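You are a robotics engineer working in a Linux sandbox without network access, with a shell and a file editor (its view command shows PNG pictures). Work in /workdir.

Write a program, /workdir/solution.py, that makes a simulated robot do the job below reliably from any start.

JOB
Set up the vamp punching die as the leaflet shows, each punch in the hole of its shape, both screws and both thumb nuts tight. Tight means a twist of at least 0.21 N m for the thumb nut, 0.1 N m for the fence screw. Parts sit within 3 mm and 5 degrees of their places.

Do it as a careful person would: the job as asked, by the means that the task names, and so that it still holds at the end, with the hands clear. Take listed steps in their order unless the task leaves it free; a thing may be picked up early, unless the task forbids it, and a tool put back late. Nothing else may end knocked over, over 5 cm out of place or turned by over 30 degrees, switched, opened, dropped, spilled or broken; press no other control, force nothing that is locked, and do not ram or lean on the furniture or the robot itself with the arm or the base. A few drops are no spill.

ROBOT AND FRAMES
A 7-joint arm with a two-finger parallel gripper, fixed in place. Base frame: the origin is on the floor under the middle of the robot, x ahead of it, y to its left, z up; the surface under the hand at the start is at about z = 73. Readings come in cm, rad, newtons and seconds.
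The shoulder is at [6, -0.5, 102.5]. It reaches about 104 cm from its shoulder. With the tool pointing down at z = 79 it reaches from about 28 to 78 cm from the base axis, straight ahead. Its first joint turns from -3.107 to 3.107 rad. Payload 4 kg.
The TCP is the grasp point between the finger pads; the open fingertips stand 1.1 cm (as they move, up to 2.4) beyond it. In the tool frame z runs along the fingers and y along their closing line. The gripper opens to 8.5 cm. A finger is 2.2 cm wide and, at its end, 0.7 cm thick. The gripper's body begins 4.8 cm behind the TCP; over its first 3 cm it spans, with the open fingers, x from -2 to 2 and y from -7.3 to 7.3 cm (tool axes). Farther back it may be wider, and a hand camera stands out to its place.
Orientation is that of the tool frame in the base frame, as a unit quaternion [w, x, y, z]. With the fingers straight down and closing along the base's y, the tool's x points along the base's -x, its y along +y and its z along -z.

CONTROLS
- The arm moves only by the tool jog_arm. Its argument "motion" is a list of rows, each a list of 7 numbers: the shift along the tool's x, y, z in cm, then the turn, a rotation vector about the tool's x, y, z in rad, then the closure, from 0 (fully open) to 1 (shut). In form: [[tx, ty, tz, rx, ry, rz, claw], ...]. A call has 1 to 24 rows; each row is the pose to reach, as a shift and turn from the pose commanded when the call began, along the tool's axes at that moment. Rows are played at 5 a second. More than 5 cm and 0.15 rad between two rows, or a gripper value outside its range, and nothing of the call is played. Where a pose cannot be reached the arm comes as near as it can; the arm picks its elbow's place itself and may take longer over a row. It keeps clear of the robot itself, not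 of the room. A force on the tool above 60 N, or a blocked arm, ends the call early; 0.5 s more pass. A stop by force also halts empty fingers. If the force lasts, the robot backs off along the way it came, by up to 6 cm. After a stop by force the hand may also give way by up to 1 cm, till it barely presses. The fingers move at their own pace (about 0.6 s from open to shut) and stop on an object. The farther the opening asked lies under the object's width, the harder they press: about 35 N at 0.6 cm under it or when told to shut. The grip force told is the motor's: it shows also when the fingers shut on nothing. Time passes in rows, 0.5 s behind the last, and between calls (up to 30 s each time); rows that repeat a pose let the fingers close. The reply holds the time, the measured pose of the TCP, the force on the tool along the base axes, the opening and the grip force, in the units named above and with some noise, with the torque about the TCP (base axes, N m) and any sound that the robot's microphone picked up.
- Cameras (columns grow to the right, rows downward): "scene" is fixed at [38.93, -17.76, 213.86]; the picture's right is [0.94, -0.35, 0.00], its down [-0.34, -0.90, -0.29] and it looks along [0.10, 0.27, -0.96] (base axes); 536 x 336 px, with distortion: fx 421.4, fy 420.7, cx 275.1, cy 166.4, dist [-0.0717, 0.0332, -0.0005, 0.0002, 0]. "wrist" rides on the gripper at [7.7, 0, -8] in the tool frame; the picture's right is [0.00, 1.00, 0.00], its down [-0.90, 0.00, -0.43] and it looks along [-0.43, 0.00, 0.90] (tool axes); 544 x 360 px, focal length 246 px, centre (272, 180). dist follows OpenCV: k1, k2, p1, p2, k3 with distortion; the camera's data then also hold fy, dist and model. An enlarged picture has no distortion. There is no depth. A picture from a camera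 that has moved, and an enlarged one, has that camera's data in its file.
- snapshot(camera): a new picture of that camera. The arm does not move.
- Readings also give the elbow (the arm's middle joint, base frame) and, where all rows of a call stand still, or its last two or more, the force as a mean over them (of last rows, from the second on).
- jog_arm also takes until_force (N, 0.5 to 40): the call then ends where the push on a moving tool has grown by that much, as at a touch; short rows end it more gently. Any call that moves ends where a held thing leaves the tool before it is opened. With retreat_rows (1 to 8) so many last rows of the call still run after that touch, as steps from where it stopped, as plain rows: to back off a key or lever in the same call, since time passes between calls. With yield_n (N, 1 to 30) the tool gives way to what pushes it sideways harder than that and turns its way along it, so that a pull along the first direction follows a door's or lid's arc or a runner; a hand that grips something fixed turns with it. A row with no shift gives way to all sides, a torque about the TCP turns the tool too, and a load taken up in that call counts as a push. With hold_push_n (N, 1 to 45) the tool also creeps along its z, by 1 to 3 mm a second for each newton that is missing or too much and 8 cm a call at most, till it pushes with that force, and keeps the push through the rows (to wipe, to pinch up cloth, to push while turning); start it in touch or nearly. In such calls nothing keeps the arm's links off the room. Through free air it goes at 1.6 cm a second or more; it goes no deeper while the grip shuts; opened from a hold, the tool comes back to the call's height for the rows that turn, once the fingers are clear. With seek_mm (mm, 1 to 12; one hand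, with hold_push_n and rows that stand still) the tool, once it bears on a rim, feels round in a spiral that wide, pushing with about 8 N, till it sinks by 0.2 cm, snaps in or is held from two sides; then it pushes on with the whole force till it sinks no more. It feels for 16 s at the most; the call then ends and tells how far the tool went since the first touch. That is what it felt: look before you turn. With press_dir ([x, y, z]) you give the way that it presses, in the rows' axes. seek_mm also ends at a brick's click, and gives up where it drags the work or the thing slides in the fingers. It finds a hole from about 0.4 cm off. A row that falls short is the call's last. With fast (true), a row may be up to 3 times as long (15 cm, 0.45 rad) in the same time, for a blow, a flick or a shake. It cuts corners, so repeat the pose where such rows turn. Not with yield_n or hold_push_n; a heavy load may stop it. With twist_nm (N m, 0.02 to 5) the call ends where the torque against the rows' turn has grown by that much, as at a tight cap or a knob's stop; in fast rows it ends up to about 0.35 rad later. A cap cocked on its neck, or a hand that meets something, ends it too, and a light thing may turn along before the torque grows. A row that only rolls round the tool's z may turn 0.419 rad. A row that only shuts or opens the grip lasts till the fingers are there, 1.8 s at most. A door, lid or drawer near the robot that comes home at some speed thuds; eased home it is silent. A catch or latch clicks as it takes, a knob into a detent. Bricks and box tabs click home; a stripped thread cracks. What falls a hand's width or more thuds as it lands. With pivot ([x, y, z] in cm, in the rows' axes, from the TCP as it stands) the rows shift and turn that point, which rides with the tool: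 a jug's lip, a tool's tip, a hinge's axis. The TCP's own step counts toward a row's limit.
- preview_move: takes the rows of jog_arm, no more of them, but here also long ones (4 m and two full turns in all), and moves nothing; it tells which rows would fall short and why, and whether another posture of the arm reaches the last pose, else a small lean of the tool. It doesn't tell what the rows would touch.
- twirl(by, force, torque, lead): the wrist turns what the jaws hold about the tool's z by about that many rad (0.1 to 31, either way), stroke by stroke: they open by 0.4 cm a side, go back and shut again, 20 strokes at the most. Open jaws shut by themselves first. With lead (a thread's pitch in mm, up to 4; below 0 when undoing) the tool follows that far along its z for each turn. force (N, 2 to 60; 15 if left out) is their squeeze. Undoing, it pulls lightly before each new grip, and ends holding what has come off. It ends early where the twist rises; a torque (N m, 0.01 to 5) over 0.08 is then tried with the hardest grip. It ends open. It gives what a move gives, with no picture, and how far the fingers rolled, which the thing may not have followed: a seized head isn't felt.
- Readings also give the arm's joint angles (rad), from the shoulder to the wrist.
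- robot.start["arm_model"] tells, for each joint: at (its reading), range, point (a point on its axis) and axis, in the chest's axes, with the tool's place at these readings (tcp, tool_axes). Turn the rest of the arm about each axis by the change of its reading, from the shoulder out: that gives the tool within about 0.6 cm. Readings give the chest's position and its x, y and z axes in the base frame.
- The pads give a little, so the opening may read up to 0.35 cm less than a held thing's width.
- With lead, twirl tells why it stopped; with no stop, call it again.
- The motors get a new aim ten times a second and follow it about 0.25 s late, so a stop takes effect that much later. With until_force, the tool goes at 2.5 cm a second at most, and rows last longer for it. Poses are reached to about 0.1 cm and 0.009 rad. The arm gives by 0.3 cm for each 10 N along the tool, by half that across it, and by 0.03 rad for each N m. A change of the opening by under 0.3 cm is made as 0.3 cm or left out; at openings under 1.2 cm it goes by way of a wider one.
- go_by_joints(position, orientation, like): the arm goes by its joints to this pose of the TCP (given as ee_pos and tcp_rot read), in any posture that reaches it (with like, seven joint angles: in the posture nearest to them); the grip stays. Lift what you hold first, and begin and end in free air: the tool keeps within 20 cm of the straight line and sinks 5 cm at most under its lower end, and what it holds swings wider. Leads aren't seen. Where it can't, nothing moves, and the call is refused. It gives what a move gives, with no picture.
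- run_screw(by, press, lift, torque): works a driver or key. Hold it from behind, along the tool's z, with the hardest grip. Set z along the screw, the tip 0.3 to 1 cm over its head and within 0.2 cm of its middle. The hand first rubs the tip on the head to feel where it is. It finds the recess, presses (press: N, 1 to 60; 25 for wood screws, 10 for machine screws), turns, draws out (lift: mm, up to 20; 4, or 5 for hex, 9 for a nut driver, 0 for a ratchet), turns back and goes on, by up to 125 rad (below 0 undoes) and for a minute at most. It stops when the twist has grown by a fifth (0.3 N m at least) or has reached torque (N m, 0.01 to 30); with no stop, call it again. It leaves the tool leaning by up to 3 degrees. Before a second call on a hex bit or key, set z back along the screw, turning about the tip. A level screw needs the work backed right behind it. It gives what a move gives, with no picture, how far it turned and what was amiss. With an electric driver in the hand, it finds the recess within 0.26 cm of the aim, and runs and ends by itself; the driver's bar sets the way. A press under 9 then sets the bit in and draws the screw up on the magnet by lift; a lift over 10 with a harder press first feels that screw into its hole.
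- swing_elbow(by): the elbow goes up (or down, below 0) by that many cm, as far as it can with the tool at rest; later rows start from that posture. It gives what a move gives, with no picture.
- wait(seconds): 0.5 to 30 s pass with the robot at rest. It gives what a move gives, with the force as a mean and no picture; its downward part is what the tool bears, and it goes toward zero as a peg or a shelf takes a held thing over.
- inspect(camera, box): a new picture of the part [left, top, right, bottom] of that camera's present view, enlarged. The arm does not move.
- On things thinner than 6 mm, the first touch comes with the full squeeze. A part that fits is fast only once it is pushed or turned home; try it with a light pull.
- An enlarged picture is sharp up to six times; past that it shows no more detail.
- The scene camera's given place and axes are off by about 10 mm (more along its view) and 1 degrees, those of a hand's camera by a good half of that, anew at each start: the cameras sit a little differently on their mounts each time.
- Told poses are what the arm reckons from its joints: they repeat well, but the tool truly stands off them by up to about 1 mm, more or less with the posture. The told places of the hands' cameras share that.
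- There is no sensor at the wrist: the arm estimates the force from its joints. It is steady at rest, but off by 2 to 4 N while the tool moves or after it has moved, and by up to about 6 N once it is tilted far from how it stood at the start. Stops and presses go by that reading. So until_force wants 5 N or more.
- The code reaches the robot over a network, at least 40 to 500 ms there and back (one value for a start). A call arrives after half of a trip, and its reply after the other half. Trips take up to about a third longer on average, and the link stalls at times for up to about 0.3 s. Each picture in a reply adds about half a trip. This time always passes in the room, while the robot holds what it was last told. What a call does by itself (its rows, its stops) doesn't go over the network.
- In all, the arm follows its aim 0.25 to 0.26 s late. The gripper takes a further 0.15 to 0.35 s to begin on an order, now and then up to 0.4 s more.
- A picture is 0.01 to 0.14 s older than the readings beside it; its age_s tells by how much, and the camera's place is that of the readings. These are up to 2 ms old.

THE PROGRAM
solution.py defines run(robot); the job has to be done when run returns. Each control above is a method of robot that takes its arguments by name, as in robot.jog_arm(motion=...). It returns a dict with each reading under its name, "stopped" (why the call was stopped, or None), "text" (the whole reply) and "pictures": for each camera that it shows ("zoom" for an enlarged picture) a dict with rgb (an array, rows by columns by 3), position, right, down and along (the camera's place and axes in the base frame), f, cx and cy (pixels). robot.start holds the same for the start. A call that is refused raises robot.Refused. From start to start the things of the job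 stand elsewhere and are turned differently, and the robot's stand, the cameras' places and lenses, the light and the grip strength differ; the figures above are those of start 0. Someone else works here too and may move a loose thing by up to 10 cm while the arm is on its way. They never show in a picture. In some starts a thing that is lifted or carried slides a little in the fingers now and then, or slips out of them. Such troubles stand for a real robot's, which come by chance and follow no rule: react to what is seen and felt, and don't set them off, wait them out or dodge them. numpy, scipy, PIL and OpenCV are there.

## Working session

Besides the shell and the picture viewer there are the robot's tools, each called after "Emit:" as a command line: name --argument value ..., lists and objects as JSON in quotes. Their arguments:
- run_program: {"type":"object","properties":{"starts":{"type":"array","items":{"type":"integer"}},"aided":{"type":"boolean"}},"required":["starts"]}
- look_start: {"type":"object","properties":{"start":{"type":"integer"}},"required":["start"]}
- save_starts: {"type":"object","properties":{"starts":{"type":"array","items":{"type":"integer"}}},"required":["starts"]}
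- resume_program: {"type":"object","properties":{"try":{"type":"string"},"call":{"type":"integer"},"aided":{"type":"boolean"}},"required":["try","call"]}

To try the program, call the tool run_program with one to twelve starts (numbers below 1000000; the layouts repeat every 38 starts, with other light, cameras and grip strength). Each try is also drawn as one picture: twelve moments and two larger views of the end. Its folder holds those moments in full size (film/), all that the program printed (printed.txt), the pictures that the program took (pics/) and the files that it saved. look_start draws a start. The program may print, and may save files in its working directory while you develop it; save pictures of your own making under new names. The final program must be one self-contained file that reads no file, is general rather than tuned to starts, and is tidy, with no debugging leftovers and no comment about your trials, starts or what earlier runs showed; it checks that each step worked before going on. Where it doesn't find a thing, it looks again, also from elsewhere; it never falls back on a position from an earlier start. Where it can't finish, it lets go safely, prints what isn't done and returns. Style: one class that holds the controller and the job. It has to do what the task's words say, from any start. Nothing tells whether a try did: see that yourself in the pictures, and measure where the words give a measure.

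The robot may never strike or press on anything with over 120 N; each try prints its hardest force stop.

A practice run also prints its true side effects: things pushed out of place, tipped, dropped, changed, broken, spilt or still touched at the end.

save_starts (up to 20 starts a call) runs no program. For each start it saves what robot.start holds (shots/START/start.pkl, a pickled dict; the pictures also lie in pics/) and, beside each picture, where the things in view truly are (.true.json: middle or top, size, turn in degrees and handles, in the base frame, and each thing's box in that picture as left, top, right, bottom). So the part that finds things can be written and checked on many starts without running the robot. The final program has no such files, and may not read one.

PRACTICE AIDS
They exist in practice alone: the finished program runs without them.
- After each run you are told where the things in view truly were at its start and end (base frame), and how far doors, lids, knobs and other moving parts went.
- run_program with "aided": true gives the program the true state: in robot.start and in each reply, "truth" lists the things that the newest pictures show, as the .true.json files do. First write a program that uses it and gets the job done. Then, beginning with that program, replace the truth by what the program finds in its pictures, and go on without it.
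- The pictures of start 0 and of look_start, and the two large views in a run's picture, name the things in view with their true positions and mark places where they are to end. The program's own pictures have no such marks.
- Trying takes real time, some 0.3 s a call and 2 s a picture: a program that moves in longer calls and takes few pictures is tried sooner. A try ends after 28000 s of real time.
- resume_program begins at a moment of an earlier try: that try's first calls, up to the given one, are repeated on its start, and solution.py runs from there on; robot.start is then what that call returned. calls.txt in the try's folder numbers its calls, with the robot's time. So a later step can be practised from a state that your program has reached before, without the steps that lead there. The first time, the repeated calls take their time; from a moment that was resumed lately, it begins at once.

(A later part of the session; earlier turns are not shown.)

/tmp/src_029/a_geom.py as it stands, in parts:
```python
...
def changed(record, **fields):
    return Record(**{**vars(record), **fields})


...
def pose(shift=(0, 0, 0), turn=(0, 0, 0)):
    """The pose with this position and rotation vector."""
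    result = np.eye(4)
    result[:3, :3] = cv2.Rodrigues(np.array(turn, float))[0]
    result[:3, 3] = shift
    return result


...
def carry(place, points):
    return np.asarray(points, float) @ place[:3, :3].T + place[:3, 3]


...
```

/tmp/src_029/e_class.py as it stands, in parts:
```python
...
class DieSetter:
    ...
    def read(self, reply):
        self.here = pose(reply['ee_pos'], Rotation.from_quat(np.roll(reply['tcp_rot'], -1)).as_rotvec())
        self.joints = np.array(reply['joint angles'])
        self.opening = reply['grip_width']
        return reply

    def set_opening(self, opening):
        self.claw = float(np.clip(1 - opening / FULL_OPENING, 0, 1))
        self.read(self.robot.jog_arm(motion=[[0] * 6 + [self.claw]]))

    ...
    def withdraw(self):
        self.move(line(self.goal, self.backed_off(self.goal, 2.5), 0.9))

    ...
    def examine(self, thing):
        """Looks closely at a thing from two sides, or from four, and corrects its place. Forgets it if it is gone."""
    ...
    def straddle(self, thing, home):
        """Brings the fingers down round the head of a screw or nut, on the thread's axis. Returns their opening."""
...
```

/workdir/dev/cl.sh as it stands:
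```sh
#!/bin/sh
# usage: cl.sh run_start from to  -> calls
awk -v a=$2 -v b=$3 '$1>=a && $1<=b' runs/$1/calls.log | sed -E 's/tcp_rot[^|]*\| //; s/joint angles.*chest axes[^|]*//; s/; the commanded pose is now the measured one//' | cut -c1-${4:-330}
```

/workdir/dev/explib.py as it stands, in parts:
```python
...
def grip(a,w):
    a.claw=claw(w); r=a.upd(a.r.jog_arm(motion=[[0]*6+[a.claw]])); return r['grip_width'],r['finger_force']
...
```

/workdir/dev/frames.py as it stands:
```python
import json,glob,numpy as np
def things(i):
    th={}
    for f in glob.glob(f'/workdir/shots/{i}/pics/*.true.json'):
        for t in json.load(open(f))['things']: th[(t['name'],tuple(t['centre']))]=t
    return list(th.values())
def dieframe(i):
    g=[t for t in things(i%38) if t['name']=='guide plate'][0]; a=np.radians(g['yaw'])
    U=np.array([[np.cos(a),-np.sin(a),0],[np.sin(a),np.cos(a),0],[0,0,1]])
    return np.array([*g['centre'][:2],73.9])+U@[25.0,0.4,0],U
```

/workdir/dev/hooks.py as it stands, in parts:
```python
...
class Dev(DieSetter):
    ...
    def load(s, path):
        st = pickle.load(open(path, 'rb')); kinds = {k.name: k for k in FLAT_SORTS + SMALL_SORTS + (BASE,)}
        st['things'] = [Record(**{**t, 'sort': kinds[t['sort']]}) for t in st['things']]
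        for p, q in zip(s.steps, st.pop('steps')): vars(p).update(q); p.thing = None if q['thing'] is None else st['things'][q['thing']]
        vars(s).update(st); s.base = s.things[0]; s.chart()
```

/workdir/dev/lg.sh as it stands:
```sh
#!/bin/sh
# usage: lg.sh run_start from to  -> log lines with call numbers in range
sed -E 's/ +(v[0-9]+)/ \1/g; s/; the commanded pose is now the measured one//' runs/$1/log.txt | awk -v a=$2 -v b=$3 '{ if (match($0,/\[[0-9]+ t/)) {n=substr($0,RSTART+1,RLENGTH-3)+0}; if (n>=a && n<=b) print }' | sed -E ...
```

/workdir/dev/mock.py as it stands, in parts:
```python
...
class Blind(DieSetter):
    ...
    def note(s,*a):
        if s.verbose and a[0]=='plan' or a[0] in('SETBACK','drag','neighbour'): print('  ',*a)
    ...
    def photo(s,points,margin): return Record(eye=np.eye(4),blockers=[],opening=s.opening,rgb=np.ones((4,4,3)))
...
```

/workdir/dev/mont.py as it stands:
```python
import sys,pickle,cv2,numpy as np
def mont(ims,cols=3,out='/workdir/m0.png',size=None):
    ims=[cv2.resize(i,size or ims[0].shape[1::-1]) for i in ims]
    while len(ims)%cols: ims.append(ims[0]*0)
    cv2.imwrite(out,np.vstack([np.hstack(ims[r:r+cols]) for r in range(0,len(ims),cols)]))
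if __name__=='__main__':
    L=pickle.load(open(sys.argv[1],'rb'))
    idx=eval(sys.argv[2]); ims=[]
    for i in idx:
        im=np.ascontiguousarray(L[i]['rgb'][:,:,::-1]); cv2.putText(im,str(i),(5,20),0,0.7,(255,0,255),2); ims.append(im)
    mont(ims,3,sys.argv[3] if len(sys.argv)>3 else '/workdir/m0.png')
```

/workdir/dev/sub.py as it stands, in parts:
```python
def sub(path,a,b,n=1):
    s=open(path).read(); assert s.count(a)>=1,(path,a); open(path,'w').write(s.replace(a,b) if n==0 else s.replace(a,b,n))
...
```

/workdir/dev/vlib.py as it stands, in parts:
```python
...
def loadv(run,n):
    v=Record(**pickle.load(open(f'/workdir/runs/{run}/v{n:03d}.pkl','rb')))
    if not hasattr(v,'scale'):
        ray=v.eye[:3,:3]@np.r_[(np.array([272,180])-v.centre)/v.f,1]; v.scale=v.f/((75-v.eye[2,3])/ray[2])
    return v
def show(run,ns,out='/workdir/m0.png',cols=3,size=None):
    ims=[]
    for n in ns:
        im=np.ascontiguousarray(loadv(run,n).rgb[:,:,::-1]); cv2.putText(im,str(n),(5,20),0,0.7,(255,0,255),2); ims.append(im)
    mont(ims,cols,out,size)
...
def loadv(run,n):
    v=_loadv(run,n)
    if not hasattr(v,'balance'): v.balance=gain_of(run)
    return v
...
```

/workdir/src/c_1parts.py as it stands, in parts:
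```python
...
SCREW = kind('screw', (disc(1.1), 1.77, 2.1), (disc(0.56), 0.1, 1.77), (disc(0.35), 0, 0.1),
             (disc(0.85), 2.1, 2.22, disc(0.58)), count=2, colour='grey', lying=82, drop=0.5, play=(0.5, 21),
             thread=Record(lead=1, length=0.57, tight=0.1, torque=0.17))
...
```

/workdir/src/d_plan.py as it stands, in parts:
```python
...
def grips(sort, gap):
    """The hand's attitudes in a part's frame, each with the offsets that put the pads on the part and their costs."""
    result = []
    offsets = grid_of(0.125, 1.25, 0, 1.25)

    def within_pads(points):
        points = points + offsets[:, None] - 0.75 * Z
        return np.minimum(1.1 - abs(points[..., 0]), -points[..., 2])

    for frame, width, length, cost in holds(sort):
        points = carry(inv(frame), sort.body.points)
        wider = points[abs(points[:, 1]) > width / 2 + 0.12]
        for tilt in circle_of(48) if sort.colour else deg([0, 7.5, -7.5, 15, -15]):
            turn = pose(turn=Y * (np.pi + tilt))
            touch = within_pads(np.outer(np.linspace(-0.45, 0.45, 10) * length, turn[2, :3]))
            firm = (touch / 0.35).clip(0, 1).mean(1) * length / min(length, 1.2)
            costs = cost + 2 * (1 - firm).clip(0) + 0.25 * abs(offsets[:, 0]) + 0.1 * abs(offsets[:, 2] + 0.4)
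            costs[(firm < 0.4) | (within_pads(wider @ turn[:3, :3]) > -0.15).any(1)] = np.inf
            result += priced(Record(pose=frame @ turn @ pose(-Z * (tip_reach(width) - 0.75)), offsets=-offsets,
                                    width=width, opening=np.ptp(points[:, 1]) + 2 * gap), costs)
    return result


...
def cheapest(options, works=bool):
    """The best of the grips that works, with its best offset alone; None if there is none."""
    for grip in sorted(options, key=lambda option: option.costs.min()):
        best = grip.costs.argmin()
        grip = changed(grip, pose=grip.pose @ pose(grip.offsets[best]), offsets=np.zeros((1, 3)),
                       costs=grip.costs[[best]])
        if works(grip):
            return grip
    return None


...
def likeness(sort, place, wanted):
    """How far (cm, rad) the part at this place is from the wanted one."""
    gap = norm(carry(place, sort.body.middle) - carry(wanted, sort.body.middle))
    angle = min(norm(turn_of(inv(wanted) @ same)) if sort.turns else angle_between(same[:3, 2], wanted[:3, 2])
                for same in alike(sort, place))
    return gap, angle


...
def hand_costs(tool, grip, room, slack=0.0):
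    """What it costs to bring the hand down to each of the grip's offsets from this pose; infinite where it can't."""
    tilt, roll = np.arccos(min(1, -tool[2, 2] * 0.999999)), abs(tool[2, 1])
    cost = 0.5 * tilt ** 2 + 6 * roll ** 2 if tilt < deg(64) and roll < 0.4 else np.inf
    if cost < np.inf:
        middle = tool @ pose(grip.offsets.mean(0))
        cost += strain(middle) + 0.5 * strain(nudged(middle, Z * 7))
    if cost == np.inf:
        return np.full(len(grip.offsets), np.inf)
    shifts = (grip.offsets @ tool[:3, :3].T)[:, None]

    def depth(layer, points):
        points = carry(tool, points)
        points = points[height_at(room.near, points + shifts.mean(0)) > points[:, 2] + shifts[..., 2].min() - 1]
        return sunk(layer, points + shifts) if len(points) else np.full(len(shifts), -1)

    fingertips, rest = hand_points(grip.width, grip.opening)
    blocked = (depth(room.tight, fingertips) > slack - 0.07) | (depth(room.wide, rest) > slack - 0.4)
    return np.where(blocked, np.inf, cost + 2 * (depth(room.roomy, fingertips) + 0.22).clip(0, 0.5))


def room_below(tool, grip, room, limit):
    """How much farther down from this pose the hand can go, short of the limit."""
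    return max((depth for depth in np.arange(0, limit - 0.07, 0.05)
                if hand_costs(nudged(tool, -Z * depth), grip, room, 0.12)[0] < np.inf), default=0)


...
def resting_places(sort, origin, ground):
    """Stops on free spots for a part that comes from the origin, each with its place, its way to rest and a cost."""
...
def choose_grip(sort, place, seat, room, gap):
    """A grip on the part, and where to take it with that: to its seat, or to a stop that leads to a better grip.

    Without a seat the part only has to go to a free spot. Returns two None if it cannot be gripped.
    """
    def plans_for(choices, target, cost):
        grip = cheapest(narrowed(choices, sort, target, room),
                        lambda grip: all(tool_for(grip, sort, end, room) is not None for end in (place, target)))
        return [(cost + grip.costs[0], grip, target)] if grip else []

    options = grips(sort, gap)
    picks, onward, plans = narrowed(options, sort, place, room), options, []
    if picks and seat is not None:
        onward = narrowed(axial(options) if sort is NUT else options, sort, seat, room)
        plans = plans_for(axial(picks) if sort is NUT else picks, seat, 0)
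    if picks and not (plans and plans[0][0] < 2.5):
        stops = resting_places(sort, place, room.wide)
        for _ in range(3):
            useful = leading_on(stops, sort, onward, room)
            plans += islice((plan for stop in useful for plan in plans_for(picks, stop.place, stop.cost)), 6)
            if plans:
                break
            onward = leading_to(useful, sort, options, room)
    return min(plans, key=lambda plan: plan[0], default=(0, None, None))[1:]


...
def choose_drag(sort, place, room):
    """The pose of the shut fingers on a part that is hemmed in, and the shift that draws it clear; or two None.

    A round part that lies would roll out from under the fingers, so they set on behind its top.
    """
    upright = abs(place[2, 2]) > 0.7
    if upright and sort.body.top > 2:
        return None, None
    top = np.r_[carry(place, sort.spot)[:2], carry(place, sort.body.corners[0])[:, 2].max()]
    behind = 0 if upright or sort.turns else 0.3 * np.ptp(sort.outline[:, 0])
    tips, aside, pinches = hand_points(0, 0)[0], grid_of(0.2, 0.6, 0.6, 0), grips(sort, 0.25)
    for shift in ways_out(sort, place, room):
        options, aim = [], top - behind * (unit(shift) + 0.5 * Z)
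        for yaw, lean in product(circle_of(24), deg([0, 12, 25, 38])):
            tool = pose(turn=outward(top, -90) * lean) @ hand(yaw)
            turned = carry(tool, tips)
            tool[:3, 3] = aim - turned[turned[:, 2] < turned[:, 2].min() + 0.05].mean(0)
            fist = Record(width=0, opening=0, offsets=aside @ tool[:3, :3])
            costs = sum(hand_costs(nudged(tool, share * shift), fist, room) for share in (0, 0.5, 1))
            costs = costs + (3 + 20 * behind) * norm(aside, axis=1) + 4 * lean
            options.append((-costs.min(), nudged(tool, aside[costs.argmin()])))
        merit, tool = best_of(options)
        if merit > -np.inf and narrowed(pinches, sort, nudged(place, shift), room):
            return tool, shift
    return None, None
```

```bash
cd /workdir && cat dev/screws.sh; sh dev/screws.sh 029 | cut -c1-200 | head -60; cat dev/sub.py; python3 - <<'E'
import pickle,glob
f=glob.glob('shots/*/start.pkl')[0]
s=pickle.load(open(f,'rb'))
m=s['arm_model']
print(type(m), list(m)[:5] if isinstance(m,dict) else '')
print([j['range'] for j in m['joints']] if 'joints' in m else m)
E
```

```text
for r in runs/$1_*; do awk -v r=$r '/plan screw.*seat/{p=1} /SETBACK/{p=0} p&&/ put /{printf "%s %s |", r, $0; q=1; p=0} q&&/sought/{printf " SOUGHT"} q&&/\] fence /{printf " %s |", $0} q&&/examine screw/{print $0; q=0}' $r/log.txt | sed -E 's/ +v[0-9]+//g; s/\[([0-9]+) t[0-9]+ r[0-9]+ c[0-9]+\]/\1/; s/\[([0-9]+) t[0-9]+ r[0-9]+ c[0-9]+\]//g; s/\] \[[^]]*\] \|/] |/; s/ was.*//; s/runs.//; s/start//; s/examine screw//; s/0000000[0-9]+//; s/ 1.60 t0//; s/fence [0-9.]+//'; done | cut -c5-150
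15 325 put -0.15 0.2 [-3.25 -2.35 5.50 t150 h45.0] |   [0.03 -3.61 h0.3] True |  0.69 [-4.52 -3.67 1.51 t3 h90.3]
15 350 put -0.32 0.35 [5.14 -2.10 5.55 t158 h67.5] |   [0.08 -3.59 h0.6] True |  0.65 [4.49 -3.56 1.61 t9 h89.8]
38 108 put -0.08 0.1 [-6.11 -4.38 5.41 t150 h22.5] |   [-0.00 -3.71 h-180.0] True |  0.76 [-4.49 -3.72 1.43 t1 h-157.4]
38 133 put -0.15 0.2 [3.22 -2.42 5.48 t150 h135.0] |   [0.05 -3.71 h-180.0] True |  0.75 [4.50 -3.71 1.45 t0 h-45.1]
40 129 put -0.13 0.2 [-6.11 -4.33 5.51 t150 h22.5] |   [-0.06 -3.66 h179.3] True |  0.72 [-4.49 -3.71 1.44 t0 h-157.8]
40 153 put -0.28 0.35 [5.04 -2.26 5.52 t158 h67.5] |   [-0.03 -3.65 h179.6] True |  0.67 [4.48 -3.72 1.45 t1 h-112.2]
41 98 put -0.06 0.1 [-2.74 -3.78 5.41 t150 h0.0] |   [-0.00 -3.75 h-179.7] True |  0.77 [-4.46 -3.73 1.45 t1 h179.9]
41 140 put 0.07 0 [4.50 -2.40 5.54 t165 h90.0] |   [0.01 -3.75 h-179.5] True |  0.81 [4.49 -3.72 1.44 t0 h-89.8]
42 151 put -0.05 0.1 [-4.46 -2.42 5.61 t165 h90.0] |   [0.03 -3.69 h-180.0] True |  0.71 [-4.45 -3.72 1.47 t1 h-89.9]
42 176 put -0.27 0.35 [5.63 -2.60 5.64 t158 h45.0] |   [0.05 -3.70 h180.0] True |  0.77 [4.49 -3.71 1.47 t0 h-135.0]
45 141 put -0.13 0.1 [-4.42 -2.54 5.62 t165 h90.0] |   [0.09 -3.75 h179.9] True |  0.76 [-4.40 -3.79 1.44 t4 h44.9]
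45 165 put -0.12 0.15 [2.92 -3.76 5.46 t150 h-0.0] |   [0.09 -3.74 h179.8] True |  0.79 [4.59 -3.87 1.63 t14 h44.3]
47 134 put -0.12 0.1 [-4.52 -2.47 5.62 t165 h90.0] |   [-0.01 -3.70 h180.0] True |  0.71 [-4.50 -3.70 1.43 t0 h-89.8]
47 158 put -0.33 0.4 [5.07 -2.30 5.57 t158 h67.5] |   [0.01 -3.72 h180.0] True |  0.75 [4.47 -3.71 1.46 t0 h-112.5]
49 145 put -0.21 0.25 [-3.42 -2.65 5.54 t158 h45.0] |   [0.01 -3.71 h-180.0] True |  0.73 [-4.46 -3.71 1.44 t1 h-135.2]
49 171 put 0.02 0.05 [4.51 -2.48 5.57 t165 h90.0] |   [0.02 -3.70 h-180.0] True |  0.75 [4.47 -3.70 1.45 t0 h-90.1]
50 95 put -0.17 0.2 [-5.75 -4.99 5.51 t150 h45.0] |   [-0.03 -3.81 h179.9] True |  0.72 [-4.49 -3.75 1.46 t1 h-135.1]
50 135 put -0.15 0.25 [3.41 -2.75 5.53 t158 h135.0] |   [-0.02 -3.82 h-179.9] True |  0.74 [4.47 -3.75 1.44 t1 h-44.9]
51 111 put 0.72 0.2 [-2.96 -4.37 5.47 t150 h157.5] | SOUGHT   [0.07 -3.71 h179.8] True |  0.73 [-4.45 -3.72 1.46 t1 h-22.6]
51 136 put -0.22 0.4 [5.15 -2.34 5.57 t158 h67.5] |   [0.07 -3.72 h179.7] True |  0.63 [4.60 -3.87 1.60 t9 h90.6]
54 129 put -0.14 0.2 [-3.25 -4.84 5.50 t150 h135.0] |   [0.45 -3.37 h179.3] False |  0.69 [-3.95 -3.44 1.63 t3 h90.2]
54 175 put -0.3 0.4 [5.10 -2.25 5.67 t158 h67.5] |   [0.01 -3.61 h179.6] True |  0.73 [4.47 -3.70 1.44 t1 h-112.6]
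54 521 put -0.25 0.35 [-5.07 -2.20 5.52 t158 h112.5] |   [0.01 -3.60 h0.5] True |  0.66 [-4.47 -3.71 1.42 t1 h-67.4]
54 634 put -0.05 0.1 [3.25 -4.81 5.40 t150 h45.0] |   [0.02 -3.65 h0.1] True |  0.63 [4.51 -3.72 1.45 t0 h-135.4]
57 113 put -0.19 0.25 [-2.97 -4.38 5.55 t150 h157.5] |   [-0.03 -3.68 h-179.8] True |  0.76 [-4.44 -3.71 1.47 t1 h-22.6]
57 138 put -0.3 0.4 [5.04 -2.28 5.55 t158 h67.5] |   [0.03 -3.69 h179.9] True |  0.77 [4.49 -3.69 1.43 t1 h-112.8]
def sub(path,a,b,n=1):
    s=open(path).read(); assert s.count(a)>=1,(path,a); open(path,'w').write(s.replace(a,b) if n==0 else s.replace(a,b,n))
def block(path,start,end,new):
    s=open(path).read(); a=s.index(start); b=s.index(end,a+1) if end else len(s); open(path,'w').write(s[:a]+new+s[b:])
G,V,P,S,A,D,C=('/workdir/src/%s.py'%n for n in 'a_geom b_vision c_1parts c_search d_arm d_plan e_class'.split())
<class 'dict'> ['at', 'range', 'point', 'axis', 'slides']
{'at': [1.25908, 0.45815, 0.02182, 1.38335, -0.01082, 1.29678, 1.90328], 'range': [[-3.05433, 3.05433], [-2.19911, 2.19911], [-3.05433, 3.05433], [0.03491, 2.53073], [-3.05433, 3.05433], [-2.04204, 2.04204], [-3.05433, 3.05433]], 'point': [[6.0, 0.0, -12.84], [6.51, -0.17, 0.0], [9.97, 8.5, 18.87], [12.22, 17.56, 37.73], [18.2, 36.74, 32.15], [21.53, 46.39, 29.32], [21.52, 46.45, 12.57]], 'axis': [[0.0, 0.0, 1.0], [-0.9518, 0.3067, 0.0], [-0.1356, -0.421, -0.8968], [-0.9456, 0.3253, -0.0097], [-0.3159, -0.9103, 0.2674], [-0.9447, 0.328, 0.0008], [-0.0004, -0.0034, 1.0]], 'slides': [False, False, False, False, False, False, False], 'tcp': [21.53, 46.5, -1.63], 'tool_axes': [[-1.0, 0.0016, -0.0003], [0.0016, 1.0, 0.0034], [0.0004, 0.0034, -1.0]]}
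```

```bash
cd /workdir && cat dev/l.sh dev/c.sh; sh dev/l.sh 029_start54 120 260 | cut -c1-170
```

```text
#!/bin/sh
# compact log: l.sh run from to width
dev/lg.sh $1 $2 $3 400 | grep -v "found\|STATE\|last look\|in hand \[0. 0. 0.\]" | sed -E 's/^( v[0-9]+| \.\.)* (v[0-9]+)/\2/; s/\[([0-9]+) t[0-9]+\]/ \1/; s/ was \[.*//; s/\] \[[-0-9. ]+\]$/]/' | cut -c1-${4:-130}
#!/bin/sh
dev/cl.sh $1 $2 $3 900 | sed -E "s/time_s: [0-9.]+ \| ee_pos: //; s/\| moment[^|]*//; s/\| mean force: [^|]*//; s/ \| force:/ F/; s/\| grip_width:/w/; s/\| finger_force:/ff/; s/jog_arm/j/; s/, 'press_dir[^}]*//; s/\{\} //" | cut -c1-${4:-200}
 123 gripped -0.02 1.04 1.1 [-0.015 -0.    -0.01 ]
 129 put -0.14 0.2 [-3.25 -4.84 5.50 t150 h135.0]
v50 139 die 0.32 [0.00 0.01 0.00 t0 h-0.0]
 139 fence 0.56 [0.45 -3.37 1.60 t0 h179.3] False
 139 examine screw 0.69 [-3.95 -3.44 1.63 t3 h90.2]
 139 SEATED screw [-3.95 -3.33 1.62 t0 h90.2]
v54 145 die 0.4 [-0.03 0.02 0.00 t0 h-0.0]
 145 examine fence 0.66 [0.46 -3.39 1.61 t1 h179.3]
 150 gripped 0.05 1.8 1.8 [-0.023  0.     0.049]
 151 slid True [-0.422 -0.264  0.   ]
v59 159 die 0.31 [0.00 0.02 0.00 t0 h-0.0]
 159 examine fence 0.64 [0.02 -3.65 1.65 t1 h179.7]
 159 SEATED fence [0.01 -3.64 1.60 t0 h179.7]
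v61 163 examine screw 0.58 [31.54 -12.91 0.35 t82 h-57.4]
 163 plan screw [1.838] 1.1 0.35 seat
 169 gripped -0.01 1.04 1.1 [ 0.021 -0.     0.011]
 175 put -0.3 0.4 [5.10 -2.25 5.67 t158 h67.5]
v67 185 die 0.42 [0.00 0.02 0.00 t0 h0.0]
 185 fence 0.61 [0.01 -3.61 1.60 t0 h179.6] True
 185 examine screw 0.73 [4.47 -3.70 1.44 t1 h-112.6]
 185 SEATED screw [4.49 -3.72 1.44 t0 h-112.6]
v71 191 die 0.46 [-0.02 0.02 0.00 t0 h-0.0]
 191 fence 0.6 [0.01 -3.61 1.60 t0 h179.7] True
 191 examine screw 0.66 [-4.33 -3.54 1.63 t16 h91.1]
 195 twirl the jaws are shut, and hold nothing 0.0 left 0.77 lead 1.0
 197 turned [-4.50 -3.70 1.63 t0 h-0.0]
v75 203 die 0.29 [0.46 -0.03 0.00 t0 h1.6]
 203 fence 0.13 [-0.32 -3.93 1.60 t0 h-174.5] False
 203 examine screw 0.16 [-8.96 -3.96 2.83 t110 h-75.3]
v79 209 die 0.2 [0.45 -0.07 0.00 t0 h1.5]
 209 examine screw 0.16 [-3.99 -3.37 3.85 t112 h31.2]
 209 SETBACK the screw is not where it was 
v101 254 die 0.34 [0.46 -0.04 0.00 t0 h1.5]
 254 ['fence[2.91 -7.77 1.08 t10 h69.1]']
v103 258 examine fence 0.62 [2.88 -7.74 1.11 t10 h69.1]
```

```bash
cd /workdir && cat dev/run_x.py; cat dev/hooks.py; cat src/build.sh; grep -n STATE runs/029_start54/log.txt | sed -n 5,10p; sh dev/c.sh 029_start54 191 197 260
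```

```text
import traceback
def run(robot):
    s = Dev(robot); s.load('/workdir/runs/026_start12/state_s4.pkl'); step = s.steps[1]; rng = np.random.default_rng(1)
    def ready():
        for k in range(8):
            todo = [p for p in s.steps[:2] if not s.is_seated(p)]
            if not todo: return True
            try: s.install(todo[0])
            except Setback as e: s.note('SETBACK', e); s.recover()
    try:
        for k in range(24):
            if not ready(): break
            drop = (0.5, 0.15, -0.05)[k % 3]
            if k % 3 == 0: off = np.r_[rng.normal(0, 0.05, 2), 0]; tilt = np.r_[rng.normal(0, deg(2.5), 2), 0]
            thing = step.thing; home = s.base.place @ step.seat @ pose(-Z * 0.57); f0 = inv(s.base.place) @ s.steps[0].thing.place
            opening = s.straddle(thing, home); first = s.goal
            s.set_opening(0); above = nudged(first, Z * 0.8)
            stop = s.play(line(first, above, 0.1) + [above] * 2, until_force=8)
            if stop:
                s.note('ENGAGED'); s.move([first]); first = nudged(first, turn=Z * 0.8); s.move(line(s.goal, first, 1)); above = nudged(first, Z * 0.8)
                stop = s.play(line(first, above, 0.1) + [above] * 2, until_force=8)
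            tip = pose(carry(home, Z * (0.57 + drop))); tool = pose(off) @ tip @ pose(turn=tilt) @ inv(tip) @ nudged(first, Z * drop)
            s.move([nudged(tool, Z * (0.8 - drop))])
            short = s.lower(tool, 0.8 - drop, 7)
            s.set_opening(opening); s.withdraw()
            try: s.examine(thing); thing.seated = s.sits(thing, step)
            except Setback as e: s.note('SETBACK', e)
            f1 = inv(s.base.place) @ s.steps[0].thing.place
            s.note('RESULT', drop, bool(stop), off[:2].round(2), np.degrees(tilt[:2]).round(1), round(short, 2), 'fence', (f1 - f0)[:2, 3].round(2), round(np.degrees(turn_of(f1 @ inv(f0))[2]), 1), s.where(thing.place))
    except Exception: s.note(traceback.format_exc())


# ======== development hooks
import pickle, time
np.set_printoptions(precision=3, suppress=True, linewidth=200)
class Spy:
    def __init__(s, robot): s.r = robot; s.calls = 0; s.time = robot.start['time_s']; s.f = open('calls.log', 'w'); s.truth = robot.start.get('truth')
    def __getattr__(s, name):
        a = getattr(s.r, name)
        if name in ('start', 'Refused'): return a
        def call(**kw):
            s.calls += 1
            try: r = a(**kw)
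            except s.r.Refused as e: print(s.calls, name, kw, 'REFUSED', e, file=s.f, flush=True); raise
            s.time = r.get('time_s', s.time)
            if name != 'inspect': print(s.calls, name, len(kw.get('motion', [])), {k: v for k, v in kw.items() if k != 'motion'}, r['text'].replace('\n', ' | ')[:900], file=s.f, flush=True)
            return r
        return call
class Dev(DieSetter):
    def __init__(s, robot):
        s.log = open('log.txt', 'w'); s.shots = []; s.t0 = time.time()
        if 'wrist' not in robot.start.get('pictures', {}): robot.start['pictures'] = robot.snapshot(camera='wrist')['pictures']
        super().__init__(Spy(robot))
    def note(s, *a): print('[%d t%.0f r%.0f c%.0f]' % (s.robot.calls, s.robot.time, time.time() - s.t0, time.process_time()), *a, file=s.log, flush=True)
    def photo(s, *a, **k):
        v = super().photo(*a, **k); v.n = len(s.shots); s.shots.append(0); print('   v%d' % v.n, file=s.log, end='')
        pickle.dump(vars(v), open('v%03d.pkl' % v.n, 'wb')); return v
    def where(s, place, board=False):
        D = inv(s.board if board else s.base.place) @ place
        return '[%.2f %.2f %.2f t%.0f h%.1f]' % (*D[:3, 3], np.degrees(np.arccos(np.clip(D[2, 2], -1, 1))), np.degrees(np.arctan2(D[1, 0], D[0, 0])))
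    def save(s, name):
        st = {k: getattr(s, k) for k in ('board', 'balance', 'correction', 'told_mount', 'goal', 'claw', 'surveys', 'outdated', 'backdrop', 'lens')}
        st['things'] = [{**vars(t), 'sort': t.sort.name} for t in s.things]
        st['steps'] = [dict(tries=p.tries, firm=p.firm, tight=p.tight, thing=next((i for i, t in enumerate(s.things) if t is p.thing), None)) for p in s.steps]
        pickle.dump(st, open('state_%s.pkl' % name, 'wb')); s.note('STATE', name, 'call', s.robot.calls)
    def load(s, path):
        st = pickle.load(open(path, 'rb')); kinds = {k.name: k for k in FLAT_SORTS + SMALL_SORTS + (BASE,)}
        st['things'] = [Record(**{**t, 'sort': kinds[t['sort']]}) for t in st['things']]
        for p, q in zip(s.steps, st.pop('steps')): vars(p).update(q); p.thing = None if q['thing'] is None else st['things'][q['thing']]
        vars(s).update(st); s.base = s.things[0]; s.chart()
#!/bin/sh
# usage: build.sh [dev run file]
cd /workdir
if [ -n "$1" ]; then cat src/[a-y]_*.py dev/hooks.py $1 > solution.py; else cat src/[a-z]_*.py | grep -v '^ *self\.note(' > solution.py; fi
73:[185 t423 r642 c72] STATE i2 call 185
79:[197 t449 r661 c73] STATE t197 call 197
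103:[254 t562 r808 c145] STATE s2 call 254
137:[356 t779 r1044 c204] STATE s3 call 356
147:[378 t854 r1107 c205] STATE i0 call 378
167:[427 t938 r1205 c251] STATE s4 call 427
192 j 9 [46.38, -15.03, 82.24] F [-0.6, 1.0, 1.6] w 2.45 ff 0.1 | 
193 j 9 {'until_force': 7} [46.35, -14.99, 79.22] F [-0.3, 1.2, 0.9] w 2.45 ff 0.0 | 
194 j 3 [46.36, -15.0, 79.23] F [-0.3, 1.1, 0.9] w 2.45 ff 0.1 | 
195 twirl 0 {'by': 20, 'force': 15, 'lead': 1.0, 'torque': 0.17} [46.34, -15.04, 79.27] F [-1.5, 0.3, 1.4] w 0.0 ff 32.9 | | fingers rolled: 0.0 | strokes: 0 | stopped: the jaws are shut, and hold nothing
196 j 1 [46.33, -15.04, 79.27] F [-1.6, 0.3, 1.5] w 2.41 ff 0.1 | 
197 j 5 [46.32, -15.0, 81.77] F [-1.2, 0.4, 0.8] w 2.41 ff 0.1 | 
```

```bash
cd /workdir
cat > /tmp/e1.py <<'E'
exec(open('/workdir/dev/sub.py').read())
sub(D,'''                                    width=width, opening=np.ptp(points[:, 1]) + 2 * gap), costs)''',
'''                                    taken=np.zeros(3), width=width, opening=np.ptp(points[:, 1]) + 2 * gap), costs)''')
sub(D,'''        grip = changed(grip, pose=grip.pose @ pose(grip.offsets[best]), offsets=np.zeros((1, 3)),
                       costs=grip.costs[[best]])''','''        grip = changed(grip, pose=grip.pose @ pose(grip.offsets[best]), taken=grip.offsets[best],
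                       offsets=np.zeros((1, 3)), costs=grip.costs[[best]])''')
sub(D,'''        middle = tool @ pose(grip.offsets.mean(0))''','''        middle = tool @ pose(-grip.taken)''')
sub(D,'''Record(width=0, opening=0, offsets=aside @ tool[:3, :3])''','''Record(width=0, opening=0, offsets=aside @ tool[:3, :3], taken=np.zeros(3))''')
sub(D,'''grip, room, 0.12)[0] < np.inf), default=0)''','''grip, room)[0] < np.inf), default=0)''')
sub(D,'''        stops = resting_places(sort, place, room.wide)
''','''        stops = [stop for stop in resting_places(sort, place, room.wide)
                 if np.dot(likeness(sort, place, stop.place), (1, 6)) > 2]
''')
sub(D,'''    top = np.r_[carry(place, sort.spot)[:2],''','''    top = np.r_[carry(place, Z * np.mean(sort.grip))[:2],''')
E
python3 /tmp/e1.py
cat > dev/run_y.py <<'E'
import traceback
def run(robot):
    s = Dev(robot); s.load('/workdir/runs/029_start54/state_i2.pkl'); step = s.steps[1]
    try:
        thing = step.thing; s.examine(thing); home = s.base.place @ step.seat @ pose(-Z * 0.57)
        opening = s.straddle(thing, home)
        for w in (None, 2.1, 1.75, 1.4, 0):
            if w is not None: s.set_opening(w)
            s.photo(carry(thing.place, SCREW.body.points), 1.2); s.note('w', w, s.opening)
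        s.set_opening(opening); s.withdraw(); s.examine(thing)
    except Exception: s.note(traceback.format_exc())
E
src/build.sh dev/run_y.py
```

```text
(no output)
```

Emit:
resume_program --try "029_start54" --call 185

```text
start 54: the program ran to its end; ended at 434 s after 7 calls; force stops 0; side effects: none; picture: runs/030_start54/film.png
truly, at the start (base frame, cm): nylon pad middle [58.5, 2.5, 74.4], turned -90.0 degrees; brass fence middle [37.4, -14.5, 74.4], turned 156.0 degrees; guide plate middle [49.5, 5.5, 74.4], turned -90.0 degrees; strike plate middle [40.5, 5.5, 75.1], turned -90.0 degrees; round punch middle [66.3, -52.4, 74.8], turned 122.0 degrees; round punch middle [62.6, -29.6, 75.7], turned 157.0 degrees; diamond punch middle [32.0, -54.6, 75.7], turned -12.0 degrees; diamond punch middle [61.0, -44.1, 75.7], turned 111.0 degrees; slot punch middle [59.3, -28.9, 74.5], turned -10.0 degrees; slot punch middle [39.4, -58.7, 74.5], turned -139.0 degrees; large punch middle [30.9, -51.2, 75.7], turned 56.0 degrees; rubber spring middle [57.5, -34.1, 75.1], turned 159.0 degrees; bronze bush middle [42.6, -44.6, 74.6], turned -146.0 degrees; rubber spring middle [34.8, -32.2, 75.1], turned -86.0 degrees; bronze bush middle [60.5, -56.4, 74.6], turned -92.0 degrees; thumb nut middle [39.4, -32.8, 74.7], turned -25.0 degrees
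truly, at the end (base frame, cm): nylon pad middle [58.5, 2.5, 74.4], turned -90.0 degrees; brass fence middle [46.4, -19.5, 76.0], turned 90.0 degrees; guide plate middle [49.5, 5.5, 74.4], turned -90.0 degrees; strike plate middle [40.5, 5.5, 75.1], turned -90.0 degrees; round punch middle [66.3, -52.4, 74.8], turned 122.0 degrees; diamond punch middle [32.0, -54.6, 75.7], turned -12.0 degrees; diamond punch middle [61.0, -44.1, 75.7], turned 111.0 degrees; slot punch middle [59.3, -28.9, 74.5], turned -10.0 degrees; slot punch middle [39.4, -58.7, 74.5], turned -139.0 degrees; large punch middle [30.9, -51.2, 75.7], turned 56.0 degrees; rubber spring middle [57.5, -34.1, 75.1], turned 159.0 degrees; bronze bush middle [42.6, -44.6, 74.6], turned -146.0 degrees; rubber spring middle [34.8, -32.2, 75.1], turned -86.0 degrees; bronze bush middle [60.5, -56.4, 74.6], turned -92.0 degrees; thumb nut middle [39.4, -32.8, 74.7], turned -25.0 degrees; fence screw middle [46.3, -14.9, 76.5], turned -144.0 degrees
```

```bash
cd /workdir && cat runs/030_start54/log.txt | cut -c1-200; cat dev/vlib.py | head -40
```

```text
   v0   v1   v2   v3[6 t432 r9 c3] die 0.54 [-0.02 0.02 0.00 t0 h-0.0]
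[6 t432 r9 c3] fence 0.64 [0.02 -3.62 1.60 t0 h-0.4] True
[6 t432 r9 c4] examine screw 0.0 [-4.49 -3.67 1.42 t0 h-68.3] was [-4.49 -3.67 1.42 t0 h-68.3]
[6 t432 r9 c4] Traceback (most recent call last):
  File "solution.py", line 1919, in run
    thing = step.thing; s.examine(thing); home = s.base.place @ step.seat @ pose(-Z * 0.57)
                        ~~~~~~~~~^^^^^^^
  File "solution.py", line 1554, in examine
    raise Setback(f'the {sort.name} is not where it was')
<run_path>.Setback: the screw is not where it was

import sys,pickle,time,glob
sys.path.insert(0,'/workdir/dev')
from frames import dieframe,things
from mont import mont
import numpy as np
np.set_printoptions(precision=3,suppress=True,linewidth=170)
def draw(view,items,scale=1,crop=None):
    im=cv2.resize(np.ascontiguousarray(view.rgb[:,:,::-1]),None,fx=scale,fy=scale,interpolation=cv2.INTER_CUBIC)
    for body,place,bl,*c in items:
        _,px,n,_=contour(changed(view,blockers=bl),body,place)
        for p in px: cv2.circle(im,tuple(int(x) for x in np.round(((p+0.5)*scale-0.5)*16)),12,c[0] if c else (255,0,255),-1,cv2.LINE_AA,4)
    return im
def fit_dims(make,sight,x0,spread,reaches,verbose=False):
    """sight: list of (view, key, place(x), blockers); make(x,key)->shape. joint GN over x (dims and poses)."""
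    x=np.array(x0,float); spread=np.array(spread,float); ims=[tones(s[0]) for s in sight]
    for reach in reaches:
        rows=[]; sup=[]; cache={}
        def mk(k,key):
            if (k,key) not in cache:
                y=x.copy()
                if k>=0: y[k]+=1e-5
                cache[k,key]=make(y,key)
            return cache[k,key]
        for im,(v,key,place,bl,idx) in zip(ims,sight):
            b=mk(-1,key); T=place(x); pts,px,n,_=contour(changed(v,blockers=bl),b,T)
            if len(pts)<4: sup.append(0); continue
            look={tuple(p):i for i,p in enumerate(b.points)}; ii=np.array([look[tuple(p)] for p in pts])
            span=max(2,reach*v.f/norm(carry(T,b.middle))); off,cl=nearest_edges(im,px,n,span)
            J=np.zeros((len(pts),len(x)))
            for k in idx:
                y=x.copy(); y[k]+=1e-5; bb=mk(k,key) if k<make.n else b
                if len(bb.points)!=len(b.points): bb=b
                J[:,k]=((project(v,carry(place(y),bb.points[ii]))-px)*n).sum(1)/1e-5*spread[k]
            rows.append((J,off,cl,np.full(len(pts),span))); sup.append((cl*np.exp(-(off/span)**2)).mean())
        J,off,cl,span=(np.concatenate(c) for c in zip(*rows)); st=np.zeros(len(x))
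        for _ in range(4):
            w=cl/span**2/(1+(3*(off-J@st)/span)**2)
            st=np.linalg.solve(J.T*w@J+np.eye(len(x)),J.T*w@off-(x-x0)/spread)
        x=x+st*spread
    return x,np.array(sup)
```

```bash
cd /workdir && sed -i 's/state_i2/state_t197/' dev/run_y.py && src/build.sh dev/run_y.py; cat dev/run_main.py
```

```text
import traceback
class Run(Dev):
    def install(s, step):
        super().install(step)
        if s.is_seated(step): s.save('i%d' % [i for i, p in enumerate(s.steps) if p is step][0])
    def tighten(s, step):
        super().tighten(step); s.note('TIGHT' if step.tight else 'turned', s.where(step.thing.place)); s.save('t%d' % s.robot.calls)
    def survey(s):
        if s.surveys >= 10: raise RuntimeError('too many surveys')
        super().survey()
    def find_things(s, views):
        super().find_things(views); s.note([t.sort.name[:5] + '?' * (not t.trusted) + s.where(t.place) for t in s.things if t.sort is s.open_steps()[0].sort or not t.trusted]); s.save('s%d' % s.surveys)
def run(robot):
    s = Run(robot)
    try: s.work()
    except Exception: s.note(traceback.format_exc()); print('stopped early')
```

Emit:
resume_program --try "029_start54" --call 185

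```text
start 54: the program ran to its end; ended at 444 s after 9 calls; force stops 0; side effects: none; picture: runs/031_start54/film.png
truly, at the start (base frame, cm): nylon pad middle [58.5, 2.5, 74.4], turned -90.0 degrees; brass fence middle [37.4, -14.5, 74.4], turned 156.0 degrees; guide plate middle [49.5, 5.5, 74.4], turned -90.0 degrees; strike plate middle [40.5, 5.5, 75.1], turned -90.0 degrees; round punch middle [66.3, -52.4, 74.8], turned 122.0 degrees; round punch middle [62.6, -29.6, 75.7], turned 157.0 degrees; diamond punch middle [32.0, -54.6, 75.7], turned -12.0 degrees; diamond punch middle [61.0, -44.1, 75.7], turned 111.0 degrees; slot punch middle [59.3, -28.9, 74.5], turned -10.0 degrees; slot punch middle [39.4, -58.7, 74.5], turned -139.0 degrees; large punch middle [30.9, -51.2, 75.7], turned 56.0 degrees; rubber spring middle [57.5, -34.1, 75.1], turned 159.0 degrees; bronze bush middle [42.6, -44.6, 74.6], turned -146.0 degrees; rubber spring middle [34.8, -32.2, 75.1], turned -86.0 degrees; bronze bush middle [60.5, -56.4, 74.6], turned -92.0 degrees; thumb nut middle [39.4, -32.8, 74.7], turned -25.0 degrees
truly, at the end (base frame, cm): nylon pad middle [58.5, 2.5, 74.4], turned -90.0 degrees; brass fence middle [46.4, -19.5, 76.0], turned 90.0 degrees; guide plate middle [49.5, 5.5, 74.4], turned -90.0 degrees; strike plate middle [40.5, 5.5, 75.1], turned -90.0 degrees; round punch middle [66.3, -52.4, 74.8], turned 122.0 degrees; round punch middle [62.6, -29.6, 75.7], turned 157.0 degrees; diamond punch middle [32.0, -54.6, 75.7], turned -12.0 degrees; diamond punch middle [61.0, -44.1, 75.7], turned 111.0 degrees; slot punch middle [59.3, -28.9, 74.5], turned -10.0 degrees; slot punch middle [39.4, -58.7, 74.5],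 turned -139.0 degrees; large punch middle [30.9, -51.2, 75.7], turned 56.0 degrees; rubber spring middle [57.5, -34.1, 75.1], turned 159.0 degrees; bronze bush middle [42.6, -44.6, 74.6], turned -146.0 degrees; rubber spring middle [34.8, -32.2, 75.1], turned -86.0 degrees; bronze bush middle [60.5, -56.4, 74.6], turned -92.0 degrees; thumb nut middle [39.4, -32.8, 74.7], turned -25.0 degrees
```

```bash
cd /workdir && cat runs/031_start54/log.txt | cut -c1-200 | head -12; sed -n 40,80p dev/vlib.py; cat dev/all.py
```

```text
   v0   v1   v2   v3[6 t434 r8 c1] die 0.55 [0.03 0.03 0.00 t0 h-0.0]
[6 t434 r8 c1] fence 0.62 [0.04 -3.60 1.60 t0 h179.6] True
[6 t434 r9 c2] examine screw 0.75 [-4.36 -3.74 1.62 t13 h90.6] was [-4.47 -3.69 1.63 t0 h-0.0]
[8 t444 r13 c2] Traceback (most recent call last):
  File "solution.py", line 1920, in run
    opening = s.straddle(thing, home)
  File "solution.py", line 1807, in straddle
    raise Setback(f'the fingers meet something over the {sort.name}')
<run_path>.Setback: the fingers meet something over the screw

    return x,np.array(sup)
def loadv(run,n):
    v=Record(**pickle.load(open(f'/workdir/runs/{run}/v{n:03d}.pkl','rb')))
    if not hasattr(v,'scale'):
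        ray=v.eye[:3,:3]@np.r_[(np.array([272,180])-v.centre)/v.f,1]; v.scale=v.f/((75-v.eye[2,3])/ray[2])
    return v
def show(run,ns,out='/workdir/m0.png',cols=3,size=None):
    ims=[]
    for n in ns:
        im=np.ascontiguousarray(loadv(run,n).rgb[:,:,::-1]); cv2.putText(im,str(n),(5,20),0,0.7,(255,0,255),2); ims.append(im)
    mont(ims,cols,out,size)
STARTS=(0,2,4,9,10,11,13,14,16,19)
def loads(st,r='019'):
    run=f'{r}_start{st}'; S=pickle.load(open(f'/workdir/runs/{run}/survey.pkl','rb')); return S,[loadv(run,n) for n in S['views']]
def ortho(V,frame,corner,extent,z,cell,grid=5):
    size=tuple(int(e/cell) for e in extent); acc=np.zeros((size[1],size[0],3),np.float32); cov=np.zeros(size[::-1],np.float32)
    for v in V:
        pl=frame@pose((*corner,z)); m=plan_view(v,open_pixels(v),pl,size,cell); acc+=plan_view(v,v.rgb.astype(np.float32),pl,size,cell)*m[...,None]; cov+=m
    im=np.ascontiguousarray((acc/np.maximum(cov,1e-3)[...,None]).astype(np.uint8)[::-1,:,::-1])
    if grid:
        for u in np.arange(np.ceil(corner[0]/grid)*grid,corner[0]+extent[0],grid):
            for w in np.arange(np.ceil(corner[1]/grid)*grid,corner[1]+extent[1],grid):
                p=(int(round((u-corner[0])/cell)),size[1]-1-int(round((w-corner[1])/cell))); cv2.drawMarker(im,p,(255,0,255),cv2.MARKER_CROSS,7)
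    return im
def strip(V,k,T,r=2.6,n=3,size=200,over=True):
    ims=[]
    for v in cut_outs(V,carry(T,k.body.middle),r)[:n]:
        sc=size/max(v.rgb.shape[:2]); im=draw(v,[(k.body,inv(v.eye)@T,v.blockers)] if over else [],sc)
        c=np.zeros((size,size,3),np.uint8); c[:im.shape[0],:im.shape[1]]=im[:size,:size]; ims.append(c)
    return ims+[np.zeros((size,size,3),np.uint8)]*(n-len(ims))
def offline(S,quiet=False):
    s=DieSetter.__new__(DieSetter); s.board=s.frame=S['frame']; s.steps=[]; s.correction=S['correction']; s.told_mount=S['told_mount']
    s.things=[Record(sort=BASE,place=s.frame,seated=True,trusted=True)]; s.notes=[]; s.backdrop=STAND,s.frame@pose((3,22,-.9))@pose(turn=X*deg(60)); s.seat=s.wanted=None; s.note=(lambda *a: s.notes.append(a)) if quiet else (lambda *a: print(*a)); return s
def describe(s,t):
    D=inv(s.frame)@t.place; return '%s%s[%.1f,%.1f,%.2f t%.0f]'%(t.sort.name[:5],'?'*(not t.trusted),*D[:3,3],np.degrees(np.arccos(np.clip(D[2,2],-1,1))))
def state(run,name=None):
    fs=sorted(glob.glob(f'/workdir/runs/{run}/state_s*.pkl')); st=pickle.load(open(f'/workdir/runs/{run}/state_{name}.pkl' if name else fs[0],'rb'))
    kinds={k.name:k for k in FLAT_SORTS+SMALL_SORTS+(BASE,)}; st['things']=[Record(**{**t,'sort':kinds[t['sort']]}) for t in st['things']]
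    s=DieSetter.__new__(DieSetter); steps=st.pop('steps',None); vars(s).update(st); s.note=print; s.held=None; s.base=s.things[0]
    if 'frame' in st: s.board=st['frame']
    s.frame=s.base.place; s.where=lambda T,b=False: wh(s,T)
import glob
for f in sorted(glob.glob('/workdir/src/[a-y]_*.py'))+['/workdir/dev/vlib.py']: exec(compile(open(f).read(),f,'exec'))
```

```bash
cd /workdir && export OPENBLAS_NUM_THREADS=1 && sh dev/c.sh 031_start54 1 9 260; python3 - <<'E'
exec(open('/workdir/dev/all.py').read())
ims=[np.ascontiguousarray(loadv(r,n).rgb[:,:,::-1]) for r,n in (('029_start54',69),('029_start54',71),('031_start54',1),('031_start54',3))]
mont(ims,2,'/workdir/m0.png',None)
E
```

```text
1 j 10 [49.61, -4.8, 98.14] F [0.5, 2.6, -1.1] w 2.45 ff 0.1 | 
4 j 16 [39.5, -16.66, 96.81] F [-1.4, -0.1, 1.6] w 2.45 ff 0.1 | 
7 j 12 [46.07, -14.5, 84.91] F [0.7, 0.8, 1.5] w 2.45 ff 0.1 | 
8 j 9 {'until_force': 7} [46.28, -15.11, 80.58] F [-0.7, 1.3, 0.2] w 2.45 ff 0.1 | 
```

View /workdir/m0.png

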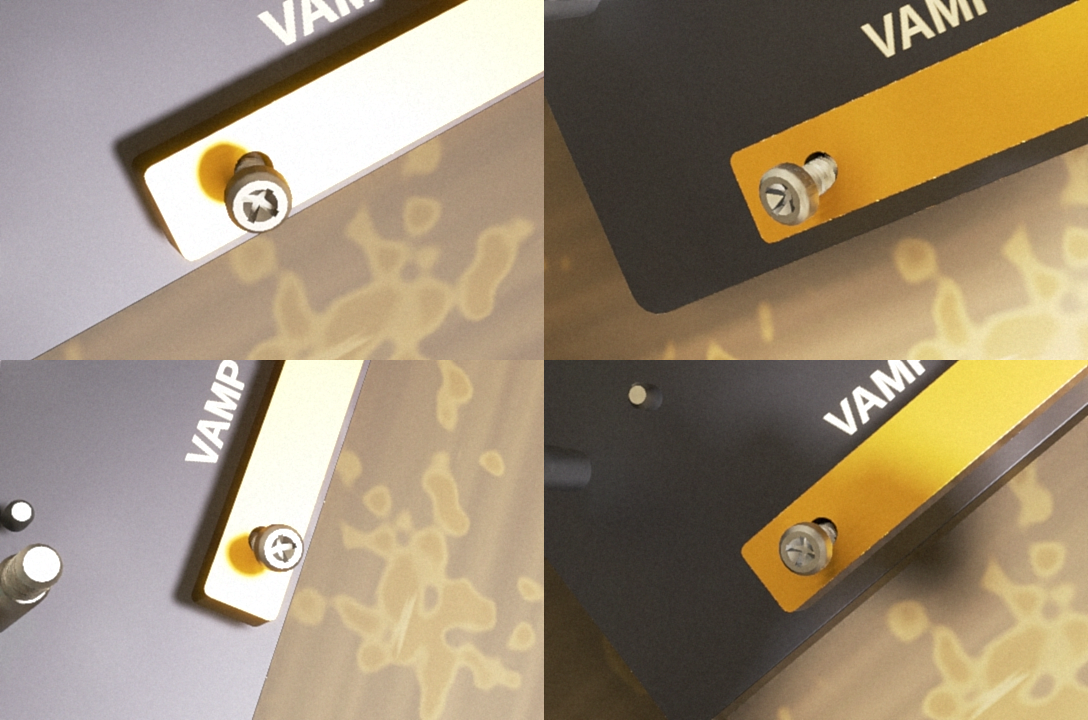

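```bash
cd /workdir && sed -n 3,5p runs/031_start54/calls.log | cut -c1-900
```

```text
7 jog_arm 12 {} time_s: 440.4 | ee_pos: [46.07, -14.5, 84.91] | tcp_rot: [0.05, 0.993, 0.106, 0.014] | force: [0.7, 0.8, 1.5] | mean force: [0.42, 1.25, 1.26] | moment: [0.08, 0.0, -0.07] | grip_width: 2.45 | finger_force: 0.1 | joint angles: [-0.353, 0.499, -0.087, 1.932, 0.204, 0.658, 0.332] | elbow: [24.68, -7.5, 139.41] | joints allow a turn about the tool's z of: [4.712, -3.665] | chest position: [0.0, 0.0, 102.48] | chest axes: [[1.0, 0.0, 0.0], [0.0, 1.0, 0.0], [0.0, 0.0, 1.0]]
8 jog_arm 9 {'until_force': 7} time_s: 444.0 | ee_pos: [46.28, -15.11, 80.58] | tcp_rot: [0.027, 0.989, 0.145, 0.006] | force: [-0.7, 1.3, 0.2] | mean force: [-0.62, 1.25, 0.34] | moment: [-0.16, 0.15, -0.02] | grip_width: 2.45 | finger_force: 0.1 | joint angles: [-0.415, 0.607, -0.12, 1.922, 0.202, 0.592, 0.442] | elbow: [27.68, -10.2, 137.09] | joints allow a turn about the tool's z of: [4.712, -3.491] | chest position: [0.0, 0.0, 102.48] | chest axes: [[1.0, 0.0, 0.0], [0.0, 1.0, 0.0], [0.0, 0.0, 1.0]]
```

```bash
cd /workdir && sed -i "s/; step = s.steps\[1\]/; step = s.steps[1]; s.goal = s.here/" dev/run_y.py && src/build.sh dev/run_y.py
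```

```text
(no output)
```

Emit:
resume_program --try "029_start54" --call 185

```text
start 54: the program ran to its end; ended at 465 s after 27 calls; force stops 0; side effects: none; picture: runs/032_start54/film.png
truly, at the start (base frame, cm): nylon pad middle [58.5, 2.5, 74.4], turned -90.0 degrees; brass fence middle [37.4, -14.5, 74.4], turned 156.0 degrees; guide plate middle [49.5, 5.5, 74.4], turned -90.0 degrees; strike plate middle [40.5, 5.5, 75.1], turned -90.0 degrees; round punch middle [66.3, -52.4, 74.8], turned 122.0 degrees; round punch middle [62.6, -29.6, 75.7], turned 157.0 degrees; diamond punch middle [32.0, -54.6, 75.7], turned -12.0 degrees; diamond punch middle [61.0, -44.1, 75.7], turned 111.0 degrees; slot punch middle [59.3, -28.9, 74.5], turned -10.0 degrees; slot punch middle [39.4, -58.7, 74.5], turned -139.0 degrees; large punch middle [30.9, -51.2, 75.7], turned 56.0 degrees; rubber spring middle [57.5, -34.1, 75.1], turned 159.0 degrees; bronze bush middle [42.6, -44.6, 74.6], turned -146.0 degrees; rubber spring middle [34.8, -32.2, 75.1], turned -86.0 degrees; bronze bush middle [60.5, -56.4, 74.6], turned -92.0 degrees; thumb nut middle [39.4, -32.8, 74.7], turned -25.0 degrees
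truly, at the end (base frame, cm): nylon pad middle [58.5, 2.5, 74.4], turned -90.0 degrees; brass fence middle [46.4, -19.5, 76.0], turned 90.0 degrees; guide plate middle [49.5, 5.5, 74.4], turned -90.0 degrees; strike plate middle [40.5, 5.5, 75.1], turned -90.0 degrees; round punch middle [66.3, -52.4, 74.8], turned 122.0 degrees; round punch middle [62.6, -29.6, 75.7], turned 157.0 degrees; diamond punch middle [32.0, -54.6, 75.7], turned -12.0 degrees; diamond punch middle [61.0, -44.1, 75.7], turned 111.0 degrees; slot punch middle [39.4, -58.7, 74.5], turned -139.0 degrees; large punch middle [30.9, -51.2, 75.7], turned 56.0 degrees; rubber spring middle [57.5, -34.1, 75.1], turned 159.0 degrees; bronze bush middle [42.6, -44.6, 74.6], turned -146.0 degrees; rubber spring middle [34.8, -32.2, 75.1], turned -86.0 degrees; bronze bush middle [60.5, -56.4, 74.6], turned -92.0 degrees; thumb nut middle [39.4, -32.8, 74.7], turned -25.0 degrees; fence screw middle [46.3, -15.0, 76.4], turned 163.0 degrees
```

```bash
cd /workdir && export OPENBLAS_NUM_THREADS=1 && cat runs/032_start54/log.txt | cut -c1-150; python3 - <<'E'
exec(open('/workdir/dev/all.py').read())
show('032_start54',[3,4,5,6,7,8],size=(363,240))
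E
```

```text
   v0   v1   v2   v3[6 t432 r7 c1] die 0.56 [-0.01 0.02 0.00 t0 h-0.1]
[6 t432 r7 c1] fence 0.63 [0.01 -3.62 1.60 t0 h179.7] True
[6 t432 r8 c2] examine screw 0.66 [-4.50 -3.67 1.58 t10 h90.5] was [-4.50 -3.71 1.63 t0 h0.0]
   v4[10 t442 r14 c2] w None 2.45
   v5[12 t445 r15 c2] w 2.1 2.16
   v6[14 t447 r17 c2] w 1.75 1.76
   v7[16 t449 r19 c2] w 1.4 1.44
   v8[18 t452 r23 c2] w 0 1.08
   v9   v10   v11   v12[26 t463 r34 c3] die 0.52 [-0.01 0.02 0.00 t0 h0.0]
[26 t463 r34 c3] fence 0.62 [0.02 -3.61 1.60 t0 h179.7] True
[26 t463 r34 c3] examine screw 0.73 [-4.44 -3.82 1.44 t3 h90.1] was [-4.50 -3.66 1.58 t10 h90.4]
```

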